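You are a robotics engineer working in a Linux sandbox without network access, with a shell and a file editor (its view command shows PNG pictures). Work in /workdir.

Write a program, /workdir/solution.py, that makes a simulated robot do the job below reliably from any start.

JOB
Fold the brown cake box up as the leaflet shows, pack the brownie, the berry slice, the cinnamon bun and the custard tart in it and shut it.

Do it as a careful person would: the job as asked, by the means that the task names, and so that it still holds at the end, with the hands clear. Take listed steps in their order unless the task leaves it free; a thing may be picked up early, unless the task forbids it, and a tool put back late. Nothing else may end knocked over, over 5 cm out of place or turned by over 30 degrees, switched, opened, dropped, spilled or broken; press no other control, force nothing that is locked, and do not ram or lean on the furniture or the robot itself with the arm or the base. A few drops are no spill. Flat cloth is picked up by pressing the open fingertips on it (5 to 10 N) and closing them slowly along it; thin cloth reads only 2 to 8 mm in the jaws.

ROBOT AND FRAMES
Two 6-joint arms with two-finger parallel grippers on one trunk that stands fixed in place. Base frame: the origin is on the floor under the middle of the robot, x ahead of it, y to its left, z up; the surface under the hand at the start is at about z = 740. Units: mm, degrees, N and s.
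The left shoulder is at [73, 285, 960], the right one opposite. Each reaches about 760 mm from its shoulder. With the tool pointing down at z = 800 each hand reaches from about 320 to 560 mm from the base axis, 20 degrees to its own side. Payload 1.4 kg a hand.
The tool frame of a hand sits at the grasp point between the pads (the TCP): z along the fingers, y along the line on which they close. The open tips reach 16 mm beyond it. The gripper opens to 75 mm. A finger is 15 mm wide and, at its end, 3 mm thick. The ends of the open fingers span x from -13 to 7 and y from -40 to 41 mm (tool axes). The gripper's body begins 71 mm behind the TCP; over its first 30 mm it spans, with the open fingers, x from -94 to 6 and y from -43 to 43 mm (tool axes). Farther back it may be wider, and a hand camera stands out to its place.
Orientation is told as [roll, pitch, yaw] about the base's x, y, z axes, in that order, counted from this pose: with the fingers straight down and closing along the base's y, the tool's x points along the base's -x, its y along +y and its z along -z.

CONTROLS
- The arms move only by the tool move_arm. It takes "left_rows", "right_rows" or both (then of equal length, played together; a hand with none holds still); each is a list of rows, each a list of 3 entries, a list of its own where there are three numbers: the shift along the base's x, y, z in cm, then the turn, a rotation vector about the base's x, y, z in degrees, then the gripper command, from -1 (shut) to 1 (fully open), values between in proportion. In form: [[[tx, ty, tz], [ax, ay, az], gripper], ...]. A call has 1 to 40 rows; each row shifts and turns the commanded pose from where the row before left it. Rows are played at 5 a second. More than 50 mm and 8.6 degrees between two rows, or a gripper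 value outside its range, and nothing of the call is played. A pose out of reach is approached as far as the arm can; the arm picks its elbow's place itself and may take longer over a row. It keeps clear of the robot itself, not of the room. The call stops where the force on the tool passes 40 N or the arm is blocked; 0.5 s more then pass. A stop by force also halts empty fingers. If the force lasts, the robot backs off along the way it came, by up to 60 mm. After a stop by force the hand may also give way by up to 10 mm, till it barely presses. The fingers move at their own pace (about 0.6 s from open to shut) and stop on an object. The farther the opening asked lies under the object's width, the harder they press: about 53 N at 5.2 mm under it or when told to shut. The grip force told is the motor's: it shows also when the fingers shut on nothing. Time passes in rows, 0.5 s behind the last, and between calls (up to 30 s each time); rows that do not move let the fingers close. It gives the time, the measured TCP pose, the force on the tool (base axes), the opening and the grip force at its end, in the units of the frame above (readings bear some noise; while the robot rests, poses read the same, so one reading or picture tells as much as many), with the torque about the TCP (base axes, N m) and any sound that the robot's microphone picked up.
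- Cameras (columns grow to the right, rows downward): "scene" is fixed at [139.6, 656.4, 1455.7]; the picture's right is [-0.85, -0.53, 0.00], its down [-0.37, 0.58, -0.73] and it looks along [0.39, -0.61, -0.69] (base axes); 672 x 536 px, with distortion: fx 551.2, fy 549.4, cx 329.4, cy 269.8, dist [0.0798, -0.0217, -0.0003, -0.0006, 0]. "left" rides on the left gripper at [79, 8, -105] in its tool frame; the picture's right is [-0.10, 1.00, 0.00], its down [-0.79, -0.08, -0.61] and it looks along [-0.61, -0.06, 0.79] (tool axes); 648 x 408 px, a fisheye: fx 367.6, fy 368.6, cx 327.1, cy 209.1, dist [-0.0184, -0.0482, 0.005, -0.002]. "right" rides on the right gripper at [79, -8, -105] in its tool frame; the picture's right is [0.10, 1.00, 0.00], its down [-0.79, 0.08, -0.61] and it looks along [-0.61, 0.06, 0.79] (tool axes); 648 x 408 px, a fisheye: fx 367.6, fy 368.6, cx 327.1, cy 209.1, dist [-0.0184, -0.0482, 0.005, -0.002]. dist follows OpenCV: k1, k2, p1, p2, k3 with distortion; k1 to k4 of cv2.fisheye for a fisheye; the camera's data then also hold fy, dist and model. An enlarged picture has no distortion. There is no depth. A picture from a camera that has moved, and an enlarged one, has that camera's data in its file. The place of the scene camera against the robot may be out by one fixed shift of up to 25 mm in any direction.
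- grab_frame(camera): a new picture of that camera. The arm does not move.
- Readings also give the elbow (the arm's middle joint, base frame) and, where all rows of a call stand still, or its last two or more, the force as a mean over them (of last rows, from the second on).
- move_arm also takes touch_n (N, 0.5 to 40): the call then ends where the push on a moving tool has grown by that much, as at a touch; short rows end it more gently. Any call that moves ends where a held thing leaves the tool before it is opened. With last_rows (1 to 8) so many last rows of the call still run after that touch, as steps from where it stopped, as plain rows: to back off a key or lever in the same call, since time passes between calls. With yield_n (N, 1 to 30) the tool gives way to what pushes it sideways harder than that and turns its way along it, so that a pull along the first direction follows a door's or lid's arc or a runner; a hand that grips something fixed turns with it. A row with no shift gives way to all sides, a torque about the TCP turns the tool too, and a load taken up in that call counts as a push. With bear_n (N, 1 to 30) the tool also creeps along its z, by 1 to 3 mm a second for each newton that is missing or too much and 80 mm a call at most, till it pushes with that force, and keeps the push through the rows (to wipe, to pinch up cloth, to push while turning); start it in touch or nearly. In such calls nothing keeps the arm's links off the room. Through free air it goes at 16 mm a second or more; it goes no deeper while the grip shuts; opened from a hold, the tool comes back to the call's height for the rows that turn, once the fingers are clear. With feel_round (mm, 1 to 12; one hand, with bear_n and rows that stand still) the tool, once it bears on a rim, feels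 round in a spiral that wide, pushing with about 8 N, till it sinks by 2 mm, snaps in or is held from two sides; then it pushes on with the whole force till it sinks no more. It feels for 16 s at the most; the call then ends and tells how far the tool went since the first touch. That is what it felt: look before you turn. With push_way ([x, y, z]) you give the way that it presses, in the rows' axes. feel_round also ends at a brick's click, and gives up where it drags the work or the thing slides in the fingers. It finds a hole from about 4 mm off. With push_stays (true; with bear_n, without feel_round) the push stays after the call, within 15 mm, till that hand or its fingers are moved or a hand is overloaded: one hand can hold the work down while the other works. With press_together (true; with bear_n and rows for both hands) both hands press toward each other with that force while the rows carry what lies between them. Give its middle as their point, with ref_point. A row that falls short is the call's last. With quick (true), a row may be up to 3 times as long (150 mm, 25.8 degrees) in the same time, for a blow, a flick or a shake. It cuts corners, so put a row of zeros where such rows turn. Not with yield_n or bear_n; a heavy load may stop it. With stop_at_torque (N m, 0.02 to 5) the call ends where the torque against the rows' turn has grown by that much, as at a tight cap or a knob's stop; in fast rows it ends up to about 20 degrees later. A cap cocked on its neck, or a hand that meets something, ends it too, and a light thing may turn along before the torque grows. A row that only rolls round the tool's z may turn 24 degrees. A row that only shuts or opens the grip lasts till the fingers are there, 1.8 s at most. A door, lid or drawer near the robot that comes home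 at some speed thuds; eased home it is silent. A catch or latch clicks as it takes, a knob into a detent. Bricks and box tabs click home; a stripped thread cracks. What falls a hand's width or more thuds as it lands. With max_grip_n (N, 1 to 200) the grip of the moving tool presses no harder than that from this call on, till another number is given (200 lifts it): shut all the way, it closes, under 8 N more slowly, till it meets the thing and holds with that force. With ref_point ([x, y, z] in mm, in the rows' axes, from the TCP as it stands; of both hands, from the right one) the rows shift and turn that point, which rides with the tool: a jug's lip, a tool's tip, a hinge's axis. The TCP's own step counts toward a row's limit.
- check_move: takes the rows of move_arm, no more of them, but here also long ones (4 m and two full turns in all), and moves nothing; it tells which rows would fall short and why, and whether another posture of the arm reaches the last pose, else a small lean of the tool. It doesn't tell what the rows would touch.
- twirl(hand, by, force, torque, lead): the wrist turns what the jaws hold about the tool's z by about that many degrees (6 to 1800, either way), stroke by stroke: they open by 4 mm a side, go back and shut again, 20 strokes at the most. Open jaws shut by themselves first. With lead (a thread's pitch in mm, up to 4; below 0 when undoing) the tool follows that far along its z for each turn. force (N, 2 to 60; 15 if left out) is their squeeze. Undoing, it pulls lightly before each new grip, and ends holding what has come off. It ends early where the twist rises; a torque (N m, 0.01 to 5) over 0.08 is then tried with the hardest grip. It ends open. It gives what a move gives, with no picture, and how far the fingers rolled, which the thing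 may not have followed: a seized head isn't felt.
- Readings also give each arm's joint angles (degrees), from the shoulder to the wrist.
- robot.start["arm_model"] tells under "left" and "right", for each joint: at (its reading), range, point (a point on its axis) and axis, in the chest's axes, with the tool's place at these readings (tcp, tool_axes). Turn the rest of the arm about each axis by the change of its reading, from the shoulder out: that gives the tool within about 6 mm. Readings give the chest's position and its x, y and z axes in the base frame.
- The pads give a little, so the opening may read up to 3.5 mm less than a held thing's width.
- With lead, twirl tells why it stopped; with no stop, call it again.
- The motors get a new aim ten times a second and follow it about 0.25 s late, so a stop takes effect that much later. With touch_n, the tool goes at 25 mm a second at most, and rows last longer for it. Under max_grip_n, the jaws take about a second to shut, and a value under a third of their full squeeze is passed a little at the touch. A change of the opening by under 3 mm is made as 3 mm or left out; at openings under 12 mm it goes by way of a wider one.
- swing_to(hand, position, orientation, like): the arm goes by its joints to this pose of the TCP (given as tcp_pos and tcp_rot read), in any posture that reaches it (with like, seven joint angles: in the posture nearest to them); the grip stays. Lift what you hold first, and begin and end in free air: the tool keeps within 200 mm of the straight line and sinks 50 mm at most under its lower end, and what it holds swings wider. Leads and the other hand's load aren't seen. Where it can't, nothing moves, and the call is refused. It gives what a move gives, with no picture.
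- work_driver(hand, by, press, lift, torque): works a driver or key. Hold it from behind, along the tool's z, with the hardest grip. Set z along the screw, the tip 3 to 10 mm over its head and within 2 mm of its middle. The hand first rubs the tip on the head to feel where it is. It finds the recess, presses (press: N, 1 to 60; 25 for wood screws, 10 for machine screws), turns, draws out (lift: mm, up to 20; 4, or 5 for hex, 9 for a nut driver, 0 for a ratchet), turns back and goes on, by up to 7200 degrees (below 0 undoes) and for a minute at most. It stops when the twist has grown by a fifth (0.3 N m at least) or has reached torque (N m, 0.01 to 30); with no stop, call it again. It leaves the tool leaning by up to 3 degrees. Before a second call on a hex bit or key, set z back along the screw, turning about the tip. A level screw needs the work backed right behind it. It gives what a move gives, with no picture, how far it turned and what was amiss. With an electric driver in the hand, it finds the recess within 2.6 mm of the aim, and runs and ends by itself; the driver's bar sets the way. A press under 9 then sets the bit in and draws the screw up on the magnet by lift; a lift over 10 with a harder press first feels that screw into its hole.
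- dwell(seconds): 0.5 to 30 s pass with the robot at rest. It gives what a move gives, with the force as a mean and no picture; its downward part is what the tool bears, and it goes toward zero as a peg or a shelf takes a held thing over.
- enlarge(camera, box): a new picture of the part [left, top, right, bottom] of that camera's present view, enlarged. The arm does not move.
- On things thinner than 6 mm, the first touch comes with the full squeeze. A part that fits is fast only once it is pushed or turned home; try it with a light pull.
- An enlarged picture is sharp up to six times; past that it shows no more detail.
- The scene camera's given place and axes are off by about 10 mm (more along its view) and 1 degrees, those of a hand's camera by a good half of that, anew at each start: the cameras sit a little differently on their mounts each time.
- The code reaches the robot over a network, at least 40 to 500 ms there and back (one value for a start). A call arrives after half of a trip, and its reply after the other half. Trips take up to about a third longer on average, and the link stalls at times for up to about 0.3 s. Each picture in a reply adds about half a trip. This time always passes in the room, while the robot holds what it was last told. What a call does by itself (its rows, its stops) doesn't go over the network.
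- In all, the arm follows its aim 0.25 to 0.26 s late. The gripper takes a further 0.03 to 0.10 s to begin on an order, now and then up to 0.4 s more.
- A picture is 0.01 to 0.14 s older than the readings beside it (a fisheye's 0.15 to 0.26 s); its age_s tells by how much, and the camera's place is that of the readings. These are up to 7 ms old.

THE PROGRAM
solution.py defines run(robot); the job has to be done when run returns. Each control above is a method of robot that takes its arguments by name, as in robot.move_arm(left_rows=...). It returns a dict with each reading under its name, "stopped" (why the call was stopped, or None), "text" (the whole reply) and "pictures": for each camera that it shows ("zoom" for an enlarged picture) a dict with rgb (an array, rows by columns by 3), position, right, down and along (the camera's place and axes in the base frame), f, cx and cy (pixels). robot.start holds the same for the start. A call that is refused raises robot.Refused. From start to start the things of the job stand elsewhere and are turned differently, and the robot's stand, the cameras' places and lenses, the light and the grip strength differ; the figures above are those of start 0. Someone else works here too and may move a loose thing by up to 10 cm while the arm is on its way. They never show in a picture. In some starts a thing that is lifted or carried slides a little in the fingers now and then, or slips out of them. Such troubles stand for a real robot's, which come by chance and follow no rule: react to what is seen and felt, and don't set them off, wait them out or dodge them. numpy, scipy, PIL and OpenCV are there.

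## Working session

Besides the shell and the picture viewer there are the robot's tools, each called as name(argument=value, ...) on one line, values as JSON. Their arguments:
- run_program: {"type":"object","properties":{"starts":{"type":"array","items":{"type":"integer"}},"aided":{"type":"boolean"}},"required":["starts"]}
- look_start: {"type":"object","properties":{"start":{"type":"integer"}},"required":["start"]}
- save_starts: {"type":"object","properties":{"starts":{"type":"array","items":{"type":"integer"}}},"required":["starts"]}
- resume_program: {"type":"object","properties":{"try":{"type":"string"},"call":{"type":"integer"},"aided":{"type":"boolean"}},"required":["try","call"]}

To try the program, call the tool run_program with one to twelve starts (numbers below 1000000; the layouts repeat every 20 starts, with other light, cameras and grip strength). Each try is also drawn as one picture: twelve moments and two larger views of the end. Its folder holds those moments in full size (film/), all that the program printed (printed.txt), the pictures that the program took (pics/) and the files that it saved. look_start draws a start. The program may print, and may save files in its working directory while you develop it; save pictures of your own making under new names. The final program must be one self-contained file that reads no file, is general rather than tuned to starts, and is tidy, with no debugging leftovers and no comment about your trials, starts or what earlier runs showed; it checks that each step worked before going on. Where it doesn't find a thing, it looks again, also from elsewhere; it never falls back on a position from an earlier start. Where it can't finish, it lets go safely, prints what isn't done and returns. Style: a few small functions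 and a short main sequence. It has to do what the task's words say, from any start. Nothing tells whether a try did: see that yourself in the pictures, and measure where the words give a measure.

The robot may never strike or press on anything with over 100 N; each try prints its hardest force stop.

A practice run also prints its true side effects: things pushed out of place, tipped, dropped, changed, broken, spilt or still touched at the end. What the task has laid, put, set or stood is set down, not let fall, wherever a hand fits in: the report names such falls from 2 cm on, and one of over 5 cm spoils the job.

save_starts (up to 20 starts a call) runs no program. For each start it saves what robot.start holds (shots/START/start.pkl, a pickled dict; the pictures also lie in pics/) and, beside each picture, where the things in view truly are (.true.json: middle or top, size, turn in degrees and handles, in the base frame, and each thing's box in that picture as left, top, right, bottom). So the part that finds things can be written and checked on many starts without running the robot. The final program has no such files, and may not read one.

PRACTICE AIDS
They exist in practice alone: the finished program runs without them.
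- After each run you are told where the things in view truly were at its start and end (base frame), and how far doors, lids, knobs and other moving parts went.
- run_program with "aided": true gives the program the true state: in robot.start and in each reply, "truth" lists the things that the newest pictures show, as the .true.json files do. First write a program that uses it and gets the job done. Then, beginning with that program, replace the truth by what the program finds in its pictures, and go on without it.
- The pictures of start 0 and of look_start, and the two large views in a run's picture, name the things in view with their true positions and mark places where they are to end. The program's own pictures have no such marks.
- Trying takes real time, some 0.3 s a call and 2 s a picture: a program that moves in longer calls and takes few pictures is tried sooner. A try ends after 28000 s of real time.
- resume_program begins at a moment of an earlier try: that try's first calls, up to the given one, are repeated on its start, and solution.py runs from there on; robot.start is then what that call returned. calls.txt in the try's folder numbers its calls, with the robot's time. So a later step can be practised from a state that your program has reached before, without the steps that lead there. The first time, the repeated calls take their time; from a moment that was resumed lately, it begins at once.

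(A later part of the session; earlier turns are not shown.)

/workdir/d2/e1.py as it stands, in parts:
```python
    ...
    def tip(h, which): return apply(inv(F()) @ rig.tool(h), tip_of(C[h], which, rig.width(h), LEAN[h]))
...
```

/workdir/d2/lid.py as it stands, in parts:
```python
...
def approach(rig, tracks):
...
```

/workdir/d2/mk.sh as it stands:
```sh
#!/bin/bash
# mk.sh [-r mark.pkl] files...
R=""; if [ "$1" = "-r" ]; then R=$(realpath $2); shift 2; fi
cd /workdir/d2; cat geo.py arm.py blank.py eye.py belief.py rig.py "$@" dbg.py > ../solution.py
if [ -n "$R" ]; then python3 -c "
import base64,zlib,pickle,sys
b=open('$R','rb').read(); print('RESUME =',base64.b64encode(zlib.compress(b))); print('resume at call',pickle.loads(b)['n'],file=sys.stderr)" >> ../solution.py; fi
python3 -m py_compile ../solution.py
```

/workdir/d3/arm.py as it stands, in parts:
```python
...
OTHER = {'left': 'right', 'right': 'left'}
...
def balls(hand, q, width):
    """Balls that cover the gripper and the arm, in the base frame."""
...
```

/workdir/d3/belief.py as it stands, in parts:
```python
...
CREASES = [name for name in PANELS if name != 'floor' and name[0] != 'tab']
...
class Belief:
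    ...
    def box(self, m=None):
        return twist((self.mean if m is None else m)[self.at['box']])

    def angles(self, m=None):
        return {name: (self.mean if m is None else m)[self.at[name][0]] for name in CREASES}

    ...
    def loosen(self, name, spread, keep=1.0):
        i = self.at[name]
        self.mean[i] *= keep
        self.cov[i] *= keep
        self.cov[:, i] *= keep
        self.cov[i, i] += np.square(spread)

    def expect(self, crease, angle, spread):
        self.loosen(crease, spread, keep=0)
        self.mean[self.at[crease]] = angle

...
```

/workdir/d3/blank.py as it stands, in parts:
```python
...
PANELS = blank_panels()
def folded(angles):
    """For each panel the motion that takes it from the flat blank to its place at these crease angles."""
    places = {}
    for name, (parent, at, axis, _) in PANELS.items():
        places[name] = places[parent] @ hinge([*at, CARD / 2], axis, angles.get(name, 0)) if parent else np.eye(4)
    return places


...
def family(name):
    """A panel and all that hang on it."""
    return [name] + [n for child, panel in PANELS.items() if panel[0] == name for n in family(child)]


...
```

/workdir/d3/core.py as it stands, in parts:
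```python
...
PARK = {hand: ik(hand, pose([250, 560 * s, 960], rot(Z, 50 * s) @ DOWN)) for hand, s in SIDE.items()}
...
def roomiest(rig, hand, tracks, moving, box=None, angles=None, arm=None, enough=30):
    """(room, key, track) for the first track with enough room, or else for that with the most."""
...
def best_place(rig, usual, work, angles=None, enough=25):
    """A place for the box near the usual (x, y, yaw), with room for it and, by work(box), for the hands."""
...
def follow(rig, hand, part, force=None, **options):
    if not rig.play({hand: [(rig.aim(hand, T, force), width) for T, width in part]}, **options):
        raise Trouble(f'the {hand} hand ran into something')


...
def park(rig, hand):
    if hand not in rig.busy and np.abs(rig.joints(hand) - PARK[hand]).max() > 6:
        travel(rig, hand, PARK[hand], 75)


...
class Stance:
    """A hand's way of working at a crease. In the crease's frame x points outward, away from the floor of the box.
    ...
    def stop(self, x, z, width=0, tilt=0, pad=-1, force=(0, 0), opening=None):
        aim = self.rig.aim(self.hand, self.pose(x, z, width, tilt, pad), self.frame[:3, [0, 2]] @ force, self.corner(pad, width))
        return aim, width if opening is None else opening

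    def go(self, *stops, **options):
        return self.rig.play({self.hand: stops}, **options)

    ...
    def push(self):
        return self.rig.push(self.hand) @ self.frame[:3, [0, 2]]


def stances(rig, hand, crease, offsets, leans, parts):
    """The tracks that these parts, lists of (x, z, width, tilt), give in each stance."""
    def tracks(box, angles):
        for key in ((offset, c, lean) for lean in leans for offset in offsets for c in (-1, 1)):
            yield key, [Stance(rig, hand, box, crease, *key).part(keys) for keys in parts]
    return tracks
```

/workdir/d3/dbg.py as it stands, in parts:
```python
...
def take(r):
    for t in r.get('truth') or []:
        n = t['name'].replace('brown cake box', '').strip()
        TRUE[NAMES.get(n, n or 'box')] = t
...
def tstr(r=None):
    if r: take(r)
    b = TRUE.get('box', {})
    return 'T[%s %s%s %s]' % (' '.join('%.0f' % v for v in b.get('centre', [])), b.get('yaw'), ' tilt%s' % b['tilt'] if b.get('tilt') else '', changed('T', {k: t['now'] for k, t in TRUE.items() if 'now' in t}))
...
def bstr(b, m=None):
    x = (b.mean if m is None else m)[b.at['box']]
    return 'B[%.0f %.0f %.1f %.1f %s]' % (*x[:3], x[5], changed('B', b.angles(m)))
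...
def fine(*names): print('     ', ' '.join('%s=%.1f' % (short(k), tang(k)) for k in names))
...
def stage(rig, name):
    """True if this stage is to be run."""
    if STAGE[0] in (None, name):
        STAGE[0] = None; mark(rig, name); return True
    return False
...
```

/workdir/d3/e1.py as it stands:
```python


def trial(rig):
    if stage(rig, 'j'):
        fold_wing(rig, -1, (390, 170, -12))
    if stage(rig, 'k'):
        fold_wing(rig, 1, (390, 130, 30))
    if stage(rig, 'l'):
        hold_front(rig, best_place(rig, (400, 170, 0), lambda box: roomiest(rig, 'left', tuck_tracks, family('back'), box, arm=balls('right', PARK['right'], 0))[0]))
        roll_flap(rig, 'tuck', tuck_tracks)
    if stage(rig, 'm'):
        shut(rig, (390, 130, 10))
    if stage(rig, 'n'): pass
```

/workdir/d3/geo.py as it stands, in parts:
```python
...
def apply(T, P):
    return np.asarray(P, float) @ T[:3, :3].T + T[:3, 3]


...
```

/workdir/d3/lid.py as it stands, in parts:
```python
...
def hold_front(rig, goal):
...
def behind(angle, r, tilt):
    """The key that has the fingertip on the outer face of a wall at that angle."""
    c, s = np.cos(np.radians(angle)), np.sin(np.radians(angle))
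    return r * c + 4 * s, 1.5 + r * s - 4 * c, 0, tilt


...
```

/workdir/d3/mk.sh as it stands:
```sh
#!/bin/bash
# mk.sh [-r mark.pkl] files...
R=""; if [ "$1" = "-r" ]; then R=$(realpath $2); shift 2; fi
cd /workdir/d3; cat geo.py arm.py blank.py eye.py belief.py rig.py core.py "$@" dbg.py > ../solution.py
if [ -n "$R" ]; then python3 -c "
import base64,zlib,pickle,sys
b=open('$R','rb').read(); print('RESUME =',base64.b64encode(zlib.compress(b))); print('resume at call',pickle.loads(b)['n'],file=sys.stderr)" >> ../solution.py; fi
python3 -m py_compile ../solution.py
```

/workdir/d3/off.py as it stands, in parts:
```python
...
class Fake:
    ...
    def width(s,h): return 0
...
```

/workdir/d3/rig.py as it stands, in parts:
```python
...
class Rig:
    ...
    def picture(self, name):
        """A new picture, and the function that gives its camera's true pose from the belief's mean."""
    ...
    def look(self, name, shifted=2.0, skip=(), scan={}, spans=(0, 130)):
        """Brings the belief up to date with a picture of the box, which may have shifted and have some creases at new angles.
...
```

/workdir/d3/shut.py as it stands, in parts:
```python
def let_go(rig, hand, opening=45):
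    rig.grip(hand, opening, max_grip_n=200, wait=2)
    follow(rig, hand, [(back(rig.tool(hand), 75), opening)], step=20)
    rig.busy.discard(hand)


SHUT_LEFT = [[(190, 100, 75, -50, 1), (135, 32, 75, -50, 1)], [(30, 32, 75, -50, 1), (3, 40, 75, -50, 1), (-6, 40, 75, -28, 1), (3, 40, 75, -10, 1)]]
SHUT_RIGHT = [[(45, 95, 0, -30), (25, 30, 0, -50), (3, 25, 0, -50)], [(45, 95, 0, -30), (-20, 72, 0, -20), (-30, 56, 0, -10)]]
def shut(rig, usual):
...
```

resume_program(try="runs/063_start30", call=391, aided=true)

```text
start 30: the program ran to its end; ended at 868 s after 87 calls; force stops 0; side effects: cake box lid is still touched; picture: runs/064_start30/film.png
truly, at the start (base frame, mm): brown cake box middle [368.0, 164.0, 741.0], turned 2.0 degrees; brownie middle [612.0, -214.0, 759.0], turned -116.0 degrees; brown cake box inside top [368.0, 166.0, 743.0], turned 2.0 degrees; berry slice middle [570.0, -293.0, 759.0], turned -122.0 degrees; cinnamon bun middle [529.0, -170.0, 761.0], turned -99.0 degrees; custard tart middle [488.0, -248.0, 759.0], turned -119.0 degrees; brown cake box front wall middle [372.0, 47.0, 741.0], turned to -0.0 degrees (shut 90.0, open 0.0); brown cake box left front ear middle [260.0, 43.0, 741.0], turned to -0.0 degrees (shut 90.0, open 0.0); brown cake box wall top middle [373.0, 18.0, 741.0], turned to -0.0 degrees (shut 90.0, open 0.0); brown cake box left side middle [256.0, 160.0, 741.0], turned to 0.0 degrees (shut 90.0, open 0.0); brown cake box inner wall middle [374.0, -10.0, 741.0], turned to -0.0 degrees (shut 90.0, open 0.0); brown cake box right front ear middle [484.0, 51.0, 741.0], turned to -0.0 degrees (shut 90.0, open 0.0); brown cake box right side middle [480.0, 168.0, 741.0], turned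 to 0.0 degrees (shut 90.0, open 0.0); brown cake box back wall middle [364.0, 282.0, 741.0], turned to -0.0 degrees (shut 90.0, open 0.0); brown cake box left back ear middle [252.0, 277.0, 741.0], turned to 0.0 degrees (shut 90.0, open 0.0); brown cake box right back ear middle [476.0, 285.0, 741.0], turned to 0.0 degrees (shut 90.0, open 0.0)
truly, at the end (base frame, mm): brown cake box middle [387.0, 134.0, 741.0], turned -16.0 degrees; brownie middle [612.0, -214.0, 759.0], turned -116.0 degrees; berry slice middle [570.0, -293.0, 759.0], turned -122.0 degrees; cinnamon bun middle [529.0, -170.0, 761.0], turned -99.0 degrees; custard tart middle [488.0, -248.0, 759.0], turned -119.0 degrees; brown cake box back wall middle [413.0, 222.0, 767.0], turned to 90.1 degrees (shut 90.0, open 0.0); brown cake box lid middle [390.0, 143.0, 819.0], turned to 72.1 degrees (shut 90.0, open 0.0); brown cake box lid flap middle [362.0, 48.0, 833.0], turned to 55.5 degrees (shut 90.0, open 0.0); brown cake box left back ear middle [326.0, 215.0, 767.0], turned to 172.0 degrees (shut 90.0, open 0.0); brown cake box left lid wing middle [315.0, 156.0, 802.0], turned to 107.8 degrees (shut 90.0, open 0.0); brown cake box wall top middle [363.0, 49.0, 793.0], turned to 85.0 degrees (shut 90.0, open 0.0); brown cake box left side middle [305.0, 159.0, 767.0], turned to 91.0 degrees (shut 90.0, open 0.0); brown cake box right side middle [471.0, 110.0, 767.0], turned to 89.7 degrees (shut 90.0, open 0.0); brown cake box front wall middle [362.0, 46.0, 767.0], turned to 89.5 degrees (shut 90.0, open 0.0); brown cake box inner wall middle [364.0, 53.0, 768.0], turned to 94.2 degrees (shut 90.0, open 0.0); brown cake box left front ear middle [308.0, 65.0, 767.0], turned to 89.6 degrees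 (shut 90.0, open 0.0)
truly, parts that move: brown cake box front wall turns from 90 (shut) to 0 (open) degrees: -0 at the start, -0 to 90.5 on the way, 89.5 at the end; brown cake box left front ear turns from 90 (shut) to 0 (open) degrees: -0 at the start, -0 to 89.9 on the way, 89.6 at the end; brown cake box wall top turns from 90 (shut) to 0 (open) degrees: -0 at the start, -0 to 85 on the way, 85 at the end; brown cake box left side turns from 90 (shut) to 0 (open) degrees: 0 at the start, 0 to 91.5 on the way, 91 at the end; brown cake box inner wall turns from 90 (shut) to 0 (open) degrees: -0 at the start, -0 to 97.2 on the way, 94.2 at the end; brown cake box right front ear turns from 90 (shut) to 0 (open) degrees: -0 at the start, -0 to 90 on the way, 89.9 at the end; brown cake box right side turns from 90 (shut) to 0 (open) degrees: 0 at the start, 0 to 90 on the way, 89.7 at the end; brown cake box back wall turns from 90 (shut) to 0 (open) degrees: -0 at the start, -1.9 to 92.3 on the way, 90.1 at the end
49 wing-=57 tuck=-8]
  plan left fork_tracks room 15 (-25, 1)
  look B[383 183 737.2 -28.7 ]
  fork [-69. 147. 165.] w32.2/0 F [5. 1. 0.] T[392 186 741 -30.0 lid=56 wing-=118 tuck=-5]
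  pinch [-68. 153. 165.] w4.4/28 F [ 5. -2. -1.] T[392 186 741 -30.0 wing-=172]
  squeezed True B[386 182 737.3 -29.7 lid=47 wing-=97] T[392 185 741 -30.0 lid=51 wing-=96]
== mark k call 413 722s T[392 185 741 -30.0 ]
  place room 7 [370. 105.  54.]
  hold [  7. -95.  15.] w8.7/56 F [ -1.  -1. -18.] T[387 120 741 53.0 back=28]
  plan left roll_tracks room 33 (0, 0, -1)
  look B[379 115 737.2 53.1 back=36 lid=39 tuck=4]
  pinch [111. 166. 167.] w2.1/55 F [ 1. -2. -1.] T[387 120 741 53.0 lid=48 wing+=11]
  most [ 70. 144. 173.] w2.1/54 F [-3. -1. -2.] T[386 120 741 53.0 wing+=114]
  rolled True B[378 117 737.2 53.3 back=32 lid=43 tuck=2 wing+=60] T[386 120 741 53.0 wing+=58]
  plan left fork_tracks room 44 (0, -1)
  look B[379 116 737.1 53.7 tuck=6]
  fork [ 58. 164. 163.] w32.4/2 F [-6. -1. -2.] T[379 115 741 58.0 lid=54 wing+=109]
  pinch [ 57. 176. 159.] w3.7/28 F [-3. -3. -1.] T[378 115 741 59.0 wing+=172]
  squeezed True B[370 111 737.1 58.5 back=28 lid=48 wing+=96] T[378 115 741 59.0 lid=50 wing+=95]
== mark l call 435 791s T[378 115 741 59.0 ]
  place room 51 [400. 170.   0.]
  hold [  8. -94.  13.] w8.5/55 F [ -2.  -2. -17.] T[420 173 741 0.0 ]
  plan left tuck_tracks room 43 (38, 40, -1)
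  look B[414 169 737.2 -0.0 tuck=-3]
  pinch [ -0. 181. 206.] w2.1/55 F [-2. -0. -2.] T[420 173 741 0.0 tuck=14]
  most [  1. 261. 123.] w2.1/55 F [ 3.  0. -3.] T[422 173 741 -1.0 lid=39 tuck=118]
  rolled True B[415 170 737.2 -0.4 back=22 lid=44 tuck=103] T[421 173 741 0.0 lid=47 tuck=60]
== mark m call 449 820s T[421 173 741 0.0 ]
  place room 1 [370. 130. -14.]
  hold [  8. -89.  14.] w8.7/55 F [ -2.  -5. -19.] T[393 134 742 -15.0 tuck=56 back=16]
  plan right tracks room 1 (0, -1, 35)
  plan left tracks room 5 (0, 1, 35)
[62.9 32.2] [-3.9 -0.2] T[388 137 741 -16.0 lid=74 back=42 ear++=99]
[28.3 33.2] [-3.4 -0.2] T[387 133 742 -16.0 lid=70 wing-=104 wing+=101 back=64 ear-+=157 ear++=160]
[ 9.2 37.5] [-2.9 -0.1] T[387 133 742 -16.0 back=71 ear-+=166 ear++=167]
[-4.5 39.8] [-5.6  1.5] T[387 133 742 -17.0 lid=56 back=91 ear-+=171 ear++=171]
[-5.9 40.1] [-4.5  0.8] T[388 132 742 -17.0 lid=60]
[-6.4 40.5] [-5.3 -0.6] T[388 132 742 -17.0 lid=70 wing-=109 wing+=105]
True B[380 133 736.9 -16.3 back=90 lid=72 tuck=55] T[387 134 741 -16.0 lid=72]
== mark n call 478 868s T[387 134 741 -16.0 ]
```

```bash
cd /workdir/d3
python3 - <<'E'
s=open('shut.py').read()
a=s.index("SHUT_LEFT")
s=s[:a]+'''SHUT_LEFT = [[(150, 70, 0, -55, 1), (100, 10, 0, -55, 1)], [(40, 8, 0, -55, 1), (3, 44, 0, -55, 1), (3, 44, 75, -55, 1), (-6, 42, 75, -26, 1)]]
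SHUT_RIGHT = [[(45, 95, 0, -30), (25, 30, 0, -50)], [(3, 25, 0, -50), (45, 95, 0, -30), (-20, 72, 0, -20), (-30, 56, 0, -10)]]


def see(rig, h, what=''):
    rig.picture('scene'); take(rig.last); print(what, h.tip(1), 'w%.0f' % h.width(), h.push(), tstr())


def lower_lid(rig, usual):
    belief = rig.belief
    left, right = stances(rig, 'left', 'back', (0,), (20, 35, 5, -10), SHUT_LEFT), stances(rig, 'right', 'front', (0,), (20, 35, 5), SHUT_RIGHT)
    hold_front(rig, best_place(rig, usual, lambda box: min(roomiest(rig, hand, t, family('back'), box, arm=balls(OTHER[hand], PARK[OTHER[hand]], 0))[0] for hand, t in (('left', left), ('right', right)))))
    let_go(rig, 'right')
    key, (come, _) = approach(rig, 'right', right, PANELS, scan={'back': range(0, 50, 8), 'lid': range(25, 70, 7)})
    follow(rig, 'right', come, step=20)
    rig.busy.add('right')
    r = Stance(rig, 'right', belief.box(), 'front', *key)
    key, (come, _) = approach(rig, 'left', left, family('back'))
    h = Stance(rig, 'left', belief.box(), 'back', *key)
    print(bstr(belief))
    follow(rig, 'left', come, step=20)
    r.go(r.stop(3, 25, 0, -50, force=(-2, 0)))
    a = belief.angles()['back']
    h.go(*[h.stop(*behind(b, r_, -55), 1, -f * np.array([np.sin(np.radians(b)), -np.cos(np.radians(b))])) for b, r_, f in ((a - 4, 65, 0), (a - 4, 46, 0), (40, 42, 2), (60, 42, 3))], step=8); see(rig, h)
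    h.go(h.stop(14, 42, 0, -55, 1, (-4, 1)), h.stop(-2, 44, 0, -55, 1, (-6, 0)), step=6); see(rig, h)
    h.go(*[h.stop(-2, 44, w, -55, 1, (-6, 0)) for w in (13, 20, 27)], step=8); see(rig, h)
    h.go(*[h.stop(-2, 44, w, -55, 1, (-6, 0)) for w in (35, 45, 55, 65, 75)], step=8); see(rig, h)
    h.go(h.stop(-2, 42, 75, -26, 1, (-6, 0)), step=8, turn=3); see(rig, h)
    h.go(h.stop(3, 42, 75, -26, 1), step=4)
    r.go(r.stop(30, 30, 0, -50), r.stop(60, 70, 0, -40), r.stop(45, 130, 0, -25), step=15); see(rig, h)
    belief.expect('back', 87, 3); belief.loosen('tuck', 3)
    print(rig.look('right', shifted=6, scan={'lid': range(55, 90, 4), 'tuck': range(35, 80, 8)}), bstr(belief), tstr())
    rig.keys = [(s.c, s.lean) for s in (r, h)]


def tuck_in(rig):
    belief = rig.belief
    r, h = Stance(rig, 'right', belief.box(), 'front', 0, *rig.keys[0]), Stance(rig, 'left', belief.box(), 'back', 0, *rig.keys[1])
    def on_tuck(lid, tuck, out=0):
        p = apply(folded({'back': 90, 'lid': lid, 'tuck': tuck})['tuck'], [0, 315.8 + 31, -3 - out])
        return -p[1] - 91.5, p[2]
    lid, tuck = belief.angles()['lid'], belief.angles()['tuck']
    r.go(r.stop(*on_tuck(lid, tuck, 25), 0, -25), r.stop(*on_tuck(lid, tuck, 3), 0, -25), step=10); see(rig, r)
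    for a, f in ((72, 1), (85, 2), (98, 3), (106, 4)):
        x, z = on_tuck(72, a)
        r.go(r.stop(x - 2 * f, z, 0, -25, force=(-f, 0)), step=5); see(rig, r)
    for dz in (7, 14):
        r.go(r.stop(x - 10, z - dz, 0, -25, force=(-4, 0)), step=3); see(rig, r)
        h.go(h.stop(3, 42, 75, -26 + dz / 3, 1)); see(rig, h)
    r.go(r.stop(10, z - 14, 0, -25), r.stop(10, 110, 0, -20), r.stop(-35, 110, 0, -10), step=8); see(rig, r)
    h.go(h.stop(3, 42, 75, -12, 1), turn=3); see(rig, h)
    for z, f in ((70, 0), (60, 2), (54, 6), (54, 10)):
        r.go(r.stop(-25, z, 0, -10, force=(0, -f)), step=5); see(rig, r)
    h.go(h.stop(25, 70, 75, -25, 1), h.stop(60, 120, 75, -25, 1), step=10)
    r.go(r.stop(-25, 65, 0, -10), r.stop(-10, 130, 0, -10), step=5); see(rig, r)
    rig.busy.clear(); park(rig, 'left'); park(rig, 'right'); rig.robot.dwell(seconds=10); see(rig, r); fine(*CREASES)
'''
open('shut.py','w').write(s)
s=open('e1.py').read()
s=s.replace("shut(rig, (390, 130, 10))","lower_lid(rig, (390, 130, 5))").replace("if stage(rig, 'n'): pass","if stage(rig, 'n'):\n        tuck_in(rig)\n    if stage(rig, 'o'): pass")
open('e1.py','w').write(s)
E
cd ..; d3/mk.sh -r runs/064_start30/mark_m.pkl carry.py flaps.py lid.py shut.py e1.py
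```

```text
resume at call 449
```

resume_program(try="runs/064_start30", call=449, aided=true)

```text
start 30: the program ran to its end; ended at 922 s after 65 calls; force stops 2, the hardest at 44 N; side effects: none; picture: runs/065_start30/film.png
truly, at the start (base frame, mm): brown cake box middle [368.0, 164.0, 741.0], turned 2.0 degrees; brownie middle [612.0, -214.0, 759.0], turned -116.0 degrees; brown cake box inside top [368.0, 166.0, 743.0], turned 2.0 degrees; berry slice middle [570.0, -293.0, 759.0], turned -122.0 degrees; cinnamon bun middle [529.0, -170.0, 761.0], turned -99.0 degrees; custard tart middle [488.0, -248.0, 759.0], turned -119.0 degrees; brown cake box front wall middle [372.0, 47.0, 741.0], turned to -0.0 degrees (shut 90.0, open 0.0); brown cake box left front ear middle [260.0, 43.0, 741.0], turned to -0.0 degrees (shut 90.0, open 0.0); brown cake box wall top middle [373.0, 18.0, 741.0], turned to -0.0 degrees (shut 90.0, open 0.0); brown cake box left side middle [256.0, 160.0, 741.0], turned to 0.0 degrees (shut 90.0, open 0.0); brown cake box inner wall middle [374.0, -10.0, 741.0], turned to -0.0 degrees (shut 90.0, open 0.0); brown cake box right front ear middle [484.0, 51.0, 741.0], turned to -0.0 degrees (shut 90.0, open 0.0); brown cake box right side middle [480.0, 168.0, 741.0], turned to 0.0 degrees (shut 90.0, open 0.0); brown cake box back wall middle [364.0, 282.0, 741.0], turned to -0.0 degrees (shut 90.0, open 0.0); brown cake box left back ear middle [252.0, 277.0, 741.0], turned to 0.0 degrees (shut 90.0, open 0.0); brown cake box right back ear middle [476.0, 285.0, 741.0], turned to 0.0 degrees (shut 90.0, open 0.0)
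truly, at the end (base frame, mm): brown cake box middle [426.0, 121.0, 742.0], turned -19.0 degrees; brownie middle [612.0, -214.0, 759.0], turned -116.0 degrees; berry slice middle [570.0, -293.0, 759.0], turned -122.0 degrees; cinnamon bun middle [529.0, -170.0, 761.0], turned -99.0 degrees; custard tart middle [488.0, -248.0, 759.0], turned -119.0 degrees; brown cake box left back ear middle [400.0, 224.0, 766.0], turned to 89.5 degrees (shut 90.0, open 0.0); brown cake box back wall middle [456.0, 210.0, 767.0], turned to 86.3 degrees (shut 90.0, open 0.0); brown cake box left lid wing middle [351.0, 150.0, 794.0], turned to 95.3 degrees (shut 90.0, open 0.0)
truly, parts that move: brown cake box front wall turns from 90 (shut) to 0 (open) degrees: -0 at the start, -0 to 90.5 on the way, 89.5 at the end; brown cake box left front ear turns from 90 (shut) to 0 (open) degrees: -0 at the start, -0 to 89.9 on the way, 89.6 at the end; brown cake box wall top turns from 90 (shut) to 0 (open) degrees: -0 at the start, -0 to 95.1 on the way, 95 at the end; brown cake box left side turns from 90 (shut) to 0 (open) degrees: 0 at the start, 0 to 91.5 on the way, 91.3 at the end; brown cake box inner wall turns from 90 (shut) to 0 (open) degrees: -0 at the start, -0 to 96.5 on the way, 84.8 at the end; brown cake box right front ear turns from 90 (shut) to 0 (open) degrees: -0 at the start, -0 to -0 on the way, -0 at the end; brown cake box right side turns from 90 (shut) to 0 (open) degrees: 0 at the start, 0 to 89.9 on the way, 89.9 at the end; brown cake box back wall turns from 90 (shut) to 0 (open) degrees: -0 at the start, -0 to 90.7 on the way, 86.3 at the end
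== mark m call 449 820s T[421 173 741 0.0 inner=96 front=90 rim=85 ear--=90 tuck=60 side-=91 wing-=96 side+=90 lid=47 ear-+=96 wing+=95 back=26 ear+-=90 ear++=96]
  place room 1 [390. 155. -11.]
  hold [ 10. -90.  14.] w8.5/55 F [ -0.  -3. -18.] T[413 157 742 -12.0 back=16]
  plan right tracks room 48 (0, -1, 20)
  plan left tracks room 22 (0, 1, 35)
B[398 137 737.6 -3.5 front=89 rim=91 inner=90 back=29 lid=27 tuck=90 side-=91 ear--=90 ear-+=97 wing-=95 side+=89 ear+-=90 ear++=96 wing+=96]
 [27.1 40.1] w0 [-3.4  0.1] T[410 136 741 -14.0 back=50]
 [-6.1 52.4] w0 [-6.7 -3.7] T[410 136 741 -14.0 lid=54 back=91]
 [-6.3 46. ] w27 [-2.  -0.4] T[411 136 743 -15.0 tilt1 lid=62]
 [-6.3 46.6] w75 [-2.2  0.5] T[412 136 745 -15.0 tilt2 ]
 [-7.9 45. ] w75 [-4.2  1.7] T[414 136 744 -16.0 tilt2 lid=72]
 [ 3.  43.1] w75 [ 0.5 -1.1] T[413 138 741 -15.0 lid=76 ear-+=92 back=86 ear++=91]
True B[402 142 737.7 -14.4 back=87 lid=75 tuck=48] T[413 138 741 -15.0 ]
== mark n call 477 867s T[413 138 741 -15.0 ]
 [13.9 88.5] w0 [-1. -1.] T[413 138 741 -15.0 ]
 [-1.6 87. ] w0 [-1.7  0. ] T[413 138 741 -15.0 ]
 [-8.9 82.7] w0 [-1.4 -1.3] T[415 141 741 -15.0 tuck=69]
 [-16.1  79.5] w0 [-1.4 -1.3] T[415 143 741 -15.0 tuck=82]
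 [-22.9  78.6] w0 [-5.  -0.8] T[417 145 741 -15.0 tuck=91 ear-+=90]
 [-24.   71.7] w0 [-4.7 -0.9] T[417 147 741 -15.0 lid=80]
 [ 7.7 43.7] w75 [-0.  -0.6] T[426 149 741 -19.0 tuck=89]
 [-26.9  66.5] w0 [-1.4 -0.9] T[426 150 741 -19.0 ]
 [ 7.2 45.1] w75 [-3.8 -5.9] T[427 149 741 -20.0 ]
 [-36.2 111.6] w0 [-1.7  0. ] T[427 148 741 -20.0 ]
 [-2.2 52.3] w75 [ -3.8 -11.6] T[432 134 741 -19.0 ]
 [-29.2  85.5] w0 [ -4.9 -24.1] T[432 134 741 -19.0 inner=85 rim=95]
 [-26.8  78.1] w0 [ -7.1 -29.7] T[432 134 741 -19.0 ]
  ! 893 ['stopped in row 3: the force at 44 N']
 [-31.1  86.8] w0 [ -3.6 -14.3] T[432 134 741 -19.0 ]
  ! 895 ['stopped in row 8: the force at 44 N']
 [-32.   86.3] w0 [ -3.5 -14.4] T[432 134 741 -19.0 ]
 [ -7.  116.1] w0 [0.  1.6] T[426 121 742 -19.0 ]
 [656.8 193. ] w75 [-0.3 -1. ] T[426 121 742 -19.0 ]
      front=89.5 rim=95.0 inner=84.8 back=86.3 lid=80.1 tuck=89.1 side-=91.3 ear--=89.6 ear-+=89.5 wing-=95.3 side+=89.9 ear+-=89.9 ear++=91.2 wing+=94.9
== mark o call 514 911s T[426 121 742 -19.0 ]
```

```bash
cd /workdir; wc -l d3/*.py d2/*.py; cat d3/mk.sh; cat d3/geo.py d3/arm.py
```

```text
    95 d3/arm.py
   107 d3/belief.py
   104 d3/blank.py
    39 d3/carry.py
   203 d3/core.py
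    79 d3/dbg.py
    15 d3/e1.py
    88 d3/eye.py
    86 d3/flaps.py
   101 d3/geo.py
    84 d3/lid.py
    47 d3/off.py
   139 d3/rig.py
    64 d3/shut.py
    87 d2/arm.py
   105 d2/belief.py
   104 d2/blank.py
    73 d2/dbg.py
    47 d2/e1.py
    13 d2/e10.py
    10 d2/e11.py
    22 d2/e12.py
    29 d2/e13.py
    16 d2/e14.py
    52 d2/e2.py
    14 d2/e3.py
    29 d2/e4.py
    13 d2/e5.py
    37 d2/e6.py
    14 d2/e7.py
    28 d2/e8.py
    67 d2/e9.py
    88 d2/eye.py
    59 d2/front.py
    98 d2/geo.py
   222 d2/lib.py
   313 d2/lib2.py
    55 d2/lib3.py
   121 d2/lib_old.py
   130 d2/lid.py
    25 d2/off.py
   135 d2/rig.py
    24 d2/side.py
  3281 total
#!/bin/bash
# mk.sh [-r mark.pkl] files...
R=""; if [ "$1" = "-r" ]; then R=$(realpath $2); shift 2; fi
cd /workdir/d3; cat geo.py arm.py blank.py eye.py belief.py rig.py core.py "$@" dbg.py > ../solution.py
if [ -n "$R" ]; then python3 -c "
import base64,zlib,pickle,sys
b=open('$R','rb').read(); print('RESUME =',base64.b64encode(zlib.compress(b))); print('resume at call',pickle.loads(b)['n'],file=sys.stderr)" >> ../solution.py; fi
python3 -m py_compile ../solution.py
import re
from copy import deepcopy
from functools import partial
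from itertools import product

import cv2
import numpy as np
from scipy.spatial.transform import Rotation

X, Y, Z = np.eye(3)
DOWN = np.diag([-1.0, 1.0, -1.0])
inv = np.linalg.inv


def unit(v):
    return np.asarray(v, float) / (np.linalg.norm(v, axis=-1, keepdims=True) + 1e-12)


def pose(p=(0, 0, 0), R=np.eye(3)):
    T = np.eye(4)
    T[:3, :3], T[:3, 3] = R, p
    return T


def rot(axis, deg):
    return cv2.Rodrigues(unit(axis) * np.radians(deg))[0]


def hinge(at, axis, deg):
    """The motion that turns things about a line."""
    R = rot(axis, deg)
    return pose(np.asarray(at, float) - R @ at, R)


def twist(x):
    """The small motion given by a shift (mm) and a rotation vector (degrees)."""
    return pose(x[:3], cv2.Rodrigues(np.radians(x[3:6]))[0])


def untwist(T):
    return np.r_[T[:3, 3], Rotation.from_matrix(T[:3, :3]).as_rotvec(degrees=True)]


def apply(T, P):
    return np.asarray(P, float) @ T[:3, :3].T + T[:3, 3]


def camera_pose(pic):
    return pose(pic['position'], np.column_stack([pic['right'], pic['down'], pic['along']]))


def project(pic, P):
    """Pixels of points given in the camera's axes."""
    k, r = pic['dist'], np.hypot(P[..., 0], P[..., 1]) + 1e-9
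    if pic['model'] == 'fisheye':
        t = np.minimum(np.arctan2(r, P[..., 2]), 1.3)
        d = t * (1 + k[0] * t**2 + k[1] * t**4 + k[2] * t**6 + k[3] * t**8)
    else:
        t = r / np.maximum(P[..., 2], r / 1.3)
        d = t * (1 + k[0] * t**2 + k[1] * t**4 + k[4] * t**6)
    return P[..., :2] * (d / r)[..., None] * [pic['f'], pic['fy']] + [pic['cx'], pic['cy']]


def rays(pic, uv):
    """Unit rays, in the camera's axes, through these pixels."""
    t = np.linspace(0, 1.28 if pic['model'] == 'fisheye' else 0.9, 300)
    reach = (project(pic, np.c_[np.sin(t), 0 * t, np.cos(t)])[:, 0] - pic['cx']) / pic['f']
    xy = (np.asarray(uv, float) - [pic['cx'], pic['cy']]) / [pic['f'], pic['fy']]
    r = np.linalg.norm(xy, axis=-1, keepdims=True) + 1e-9
    a = np.interp(r, np.maximum.accumulate(reach), t)
    return np.concatenate([xy / r * np.sin(a), np.cos(a)], -1)


def sample(img, uv):
    uv = np.asarray(uv, np.float32)
    flat = uv.reshape(len(uv), -1, 2)
    out = cv2.remap(img, flat[..., 0], flat[..., 1], cv2.INTER_LINEAR, borderMode=cv2.BORDER_REPLICATE)
    return out.reshape(uv.shape[:-1] + img.shape[2:])


def along(line, step):
    """Evenly spaced points on a polyline, and its direction at each."""
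    pts, ways = [], []
    for a, b in zip(line[:-1], line[1:]):
        n = max(1, round(np.linalg.norm(b - a) / step))
        pts += [a + (b - a) * (i + 0.5) / n for i in range(n)]
        ways += [unit(b - a)] * n
    return np.array(pts), np.array(ways)


def image_normals(pic, P, ways):
    uv = project(pic, P)
    t = project(pic, P + 0.1 * ways) - uv
    return uv, t[:, ::-1] * [1, -1] / (np.linalg.norm(t, axis=1, keepdims=True) + 1e-12)


def best_step(response, s):
    """Place and height of the peak in each row, where nearer peaks count for more."""
    i = np.argmax((response * (1 - 0.4 * np.abs(s) / s[-1]))[:, 1:-1], axis=1) + 1
    a, b, c = (response[np.arange(len(i)), i + k] for k in (-1, 0, 1))
    return s[i] + np.clip((a - c) / np.minimum(2 * (a - 2 * b + c), -1e-6), -1, 1), b


# ---------------------------------------------------------------- the arms

SIDE = {'left': 1, 'right': -1}
OTHER = {'left': 'right', 'right': 'left'}
LOW, HIGH = np.array([-148, -88, 2, -88, 2, -118.0]), np.array([173, 118, 175, 88, 178, 118.0])
STIFFNESS = np.array([4000, 6000, 6000, 350, 330, 200.0])  # N mm a degree
UPPER, FORE, CRANK, WRIST = 264.0, 245.0, 60.0, 74.0
TCP = np.array([44.0, 0, 166.3])


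def chain(hand, q):
    """The tool's pose, and a point and the axis of each joint."""
    s, q = SIDE[hand], np.radians(q)
    e = np.array([np.cos(q[0]), -s * np.sin(q[0]), 0])
    n, foot = np.array([-e[1], e[0], 0]), np.array([60.0, 300.0 * s, 960.0])
    upper, fore, crank, d, up = (np.sin(a) * e + np.cos(a) * Z for a in (q[1], q[1] + q[2], q[1] + q[2] - np.pi / 2, q[1:4].sum(), q[1:4].sum() - np.pi / 2))
    shoulder = foot + 20 * e
    elbow = shoulder + UPPER * upper
    wrist = elbow + FORE * fore + CRANK * crank
    centre, b = wrist + WRIST * d, s * (q[4] - np.pi / 2)
    z = np.cos(b) * d + np.sin(b) * n
    y0 = np.cos(b) * n - np.sin(b) * d
    y, x = np.cos(q[5]) * y0 - s * np.sin(q[5]) * up, -np.cos(q[5]) * up - s * np.sin(q[5]) * y0
    R = np.column_stack([x, y, z])
    return pose(centre + R @ TCP, R), np.array([foot, shoulder, elbow, wrist, centre, centre]), np.array([-s * Z, n, n, n, s * up, -s * z])


def fk(hand, q):
    return chain(hand, q)[0]


def ik(hand, T):
    """The joint angles for a pose of the tool; NaN where it is out of reach."""
    s, R = SIDE[hand], T[:3, :3]
    w = T[:3, 3] - R @ TCP - [60, 300 * s, 960]
    turn = np.arctan2(w[1], w[0])
    e, n = np.array([np.cos(turn), np.sin(turn), 0]), np.array([-np.sin(turn), np.cos(turn), 0])
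    pitch, b = np.arctan2(-R[2, 2], R[:, 2] @ e), np.arcsin(np.clip(R[:, 2] @ n, -1, 1))
    pitch += 2 * np.pi * (pitch < -2)
    d, up = np.cos(pitch) * e - np.sin(pitch) * Z, np.sin(pitch) * e + np.cos(pitch) * Z
    r, h = (w - WRIST * d) @ e - 20, w[2] - WRIST * d[2]
    far, fore = np.hypot(r, h), np.hypot(FORE, CRANK)
    if not 30 < far < UPPER + fore - 1:
        return np.full(6, np.nan)
    a1 = np.arctan2(h, r) + np.arccos((UPPER**2 + far**2 - fore**2) / (2 * UPPER * far))
    a2 = np.arctan2(h - UPPER * np.sin(a1), r - UPPER * np.cos(a1)) - np.arctan2(CRANK, FORE)
    roll = np.arctan2(R[:, 1] @ up, R[:, 1] @ (np.cos(b) * n - np.sin(b) * d))
    return np.degrees([-s * turn, np.pi / 2 - a1, a1 - a2, pitch + a2, np.pi / 2 + s * b, -s * roll])


def torques(hand, q, force, at):
    """Joint torques (N mm) for a force at a point of the tool."""
    T, points, axes = chain(hand, q)
    return np.cross(axes, apply(T, at) - points) @ force


def hand_balls(hand, width):
    """Balls (x, y, z, radius) that cover the gripper, in the tool's frame."""
    finger = np.array([[0, 1.5, 12, 5], [-6, 2.5, 0, 9], [-8, 4, -18, 12], [-6, 9, -40, 14], [-30, 7, -38, 13], [-8, 11, -60, 16], [-38, 10, -60, 15], [-70, 8, -64, 14]])
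    half = np.vstack([finger + [0, width / 2, 0, 0], [[x, 28, -88, 24] for x in (-12, -45, -78)]])
    middle = [[-44, 0, z, 33] for z in (-115, -145, -170)] + [[-88, 0, -115, 22], [79, 8 * SIDE[hand], -108, 22], [45, 0, -125, 12], [12, 0, -135, 12]]
    return np.vstack([half, half * [1, -1, 1, 1], middle])


def balls(hand, q, width):
    """Balls that cover the gripper and the arm, in the base frame."""
    T, (_, shoulder, elbow, wrist, centre, _), axes = chain(hand, q)
    b, up = hand_balls(hand, width), SIDE[hand] * axes[4]
    b[:, :3] = apply(T, b[:, :3])
    links = [centre + 45 * up, (centre + wrist) / 2 + 25 * up, *np.linspace(wrist, elbow, 6), *np.linspace(elbow, shoulder, 5)[1:4]]
    return np.vstack([b, np.c_[links, [36, 34, 40] + [42] * 8]])


def gap(a, b):
    return (np.linalg.norm(a[:, None, :3] - b[None, :, :3], axis=2) - a[:, None, 3] - b[None, :, 3]).min()


def block(low, high, T=np.eye(4)):
    """A block as a solid: nine bounding planes."""
    return np.vstack([np.c_[np.eye(3), np.negative(high)], np.c_[-np.eye(3), low]])[np.arange(9) % 6] @ inv(T)


BODY = [block([-100, -440, 780], [160, 440, 838]), block([0, 245, 838], [115, 355, 1000]), block([0, -355, 838], [115, -245, 1000])]


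def clearance(b, solids):
    """The least distance between balls and solids."""
    return ((np.reshape(solids, (-1, 9, 4)) @ np.c_[b[:, :3], np.ones(len(b))].T).max(1) - b[:, 3]).min(initial=999)


def margin(q):
    """Degrees to the nearest end of a joint's range."""
    return np.nan_to_num(np.minimum(q - LOW, HIGH - q).min(), nan=-99)
```

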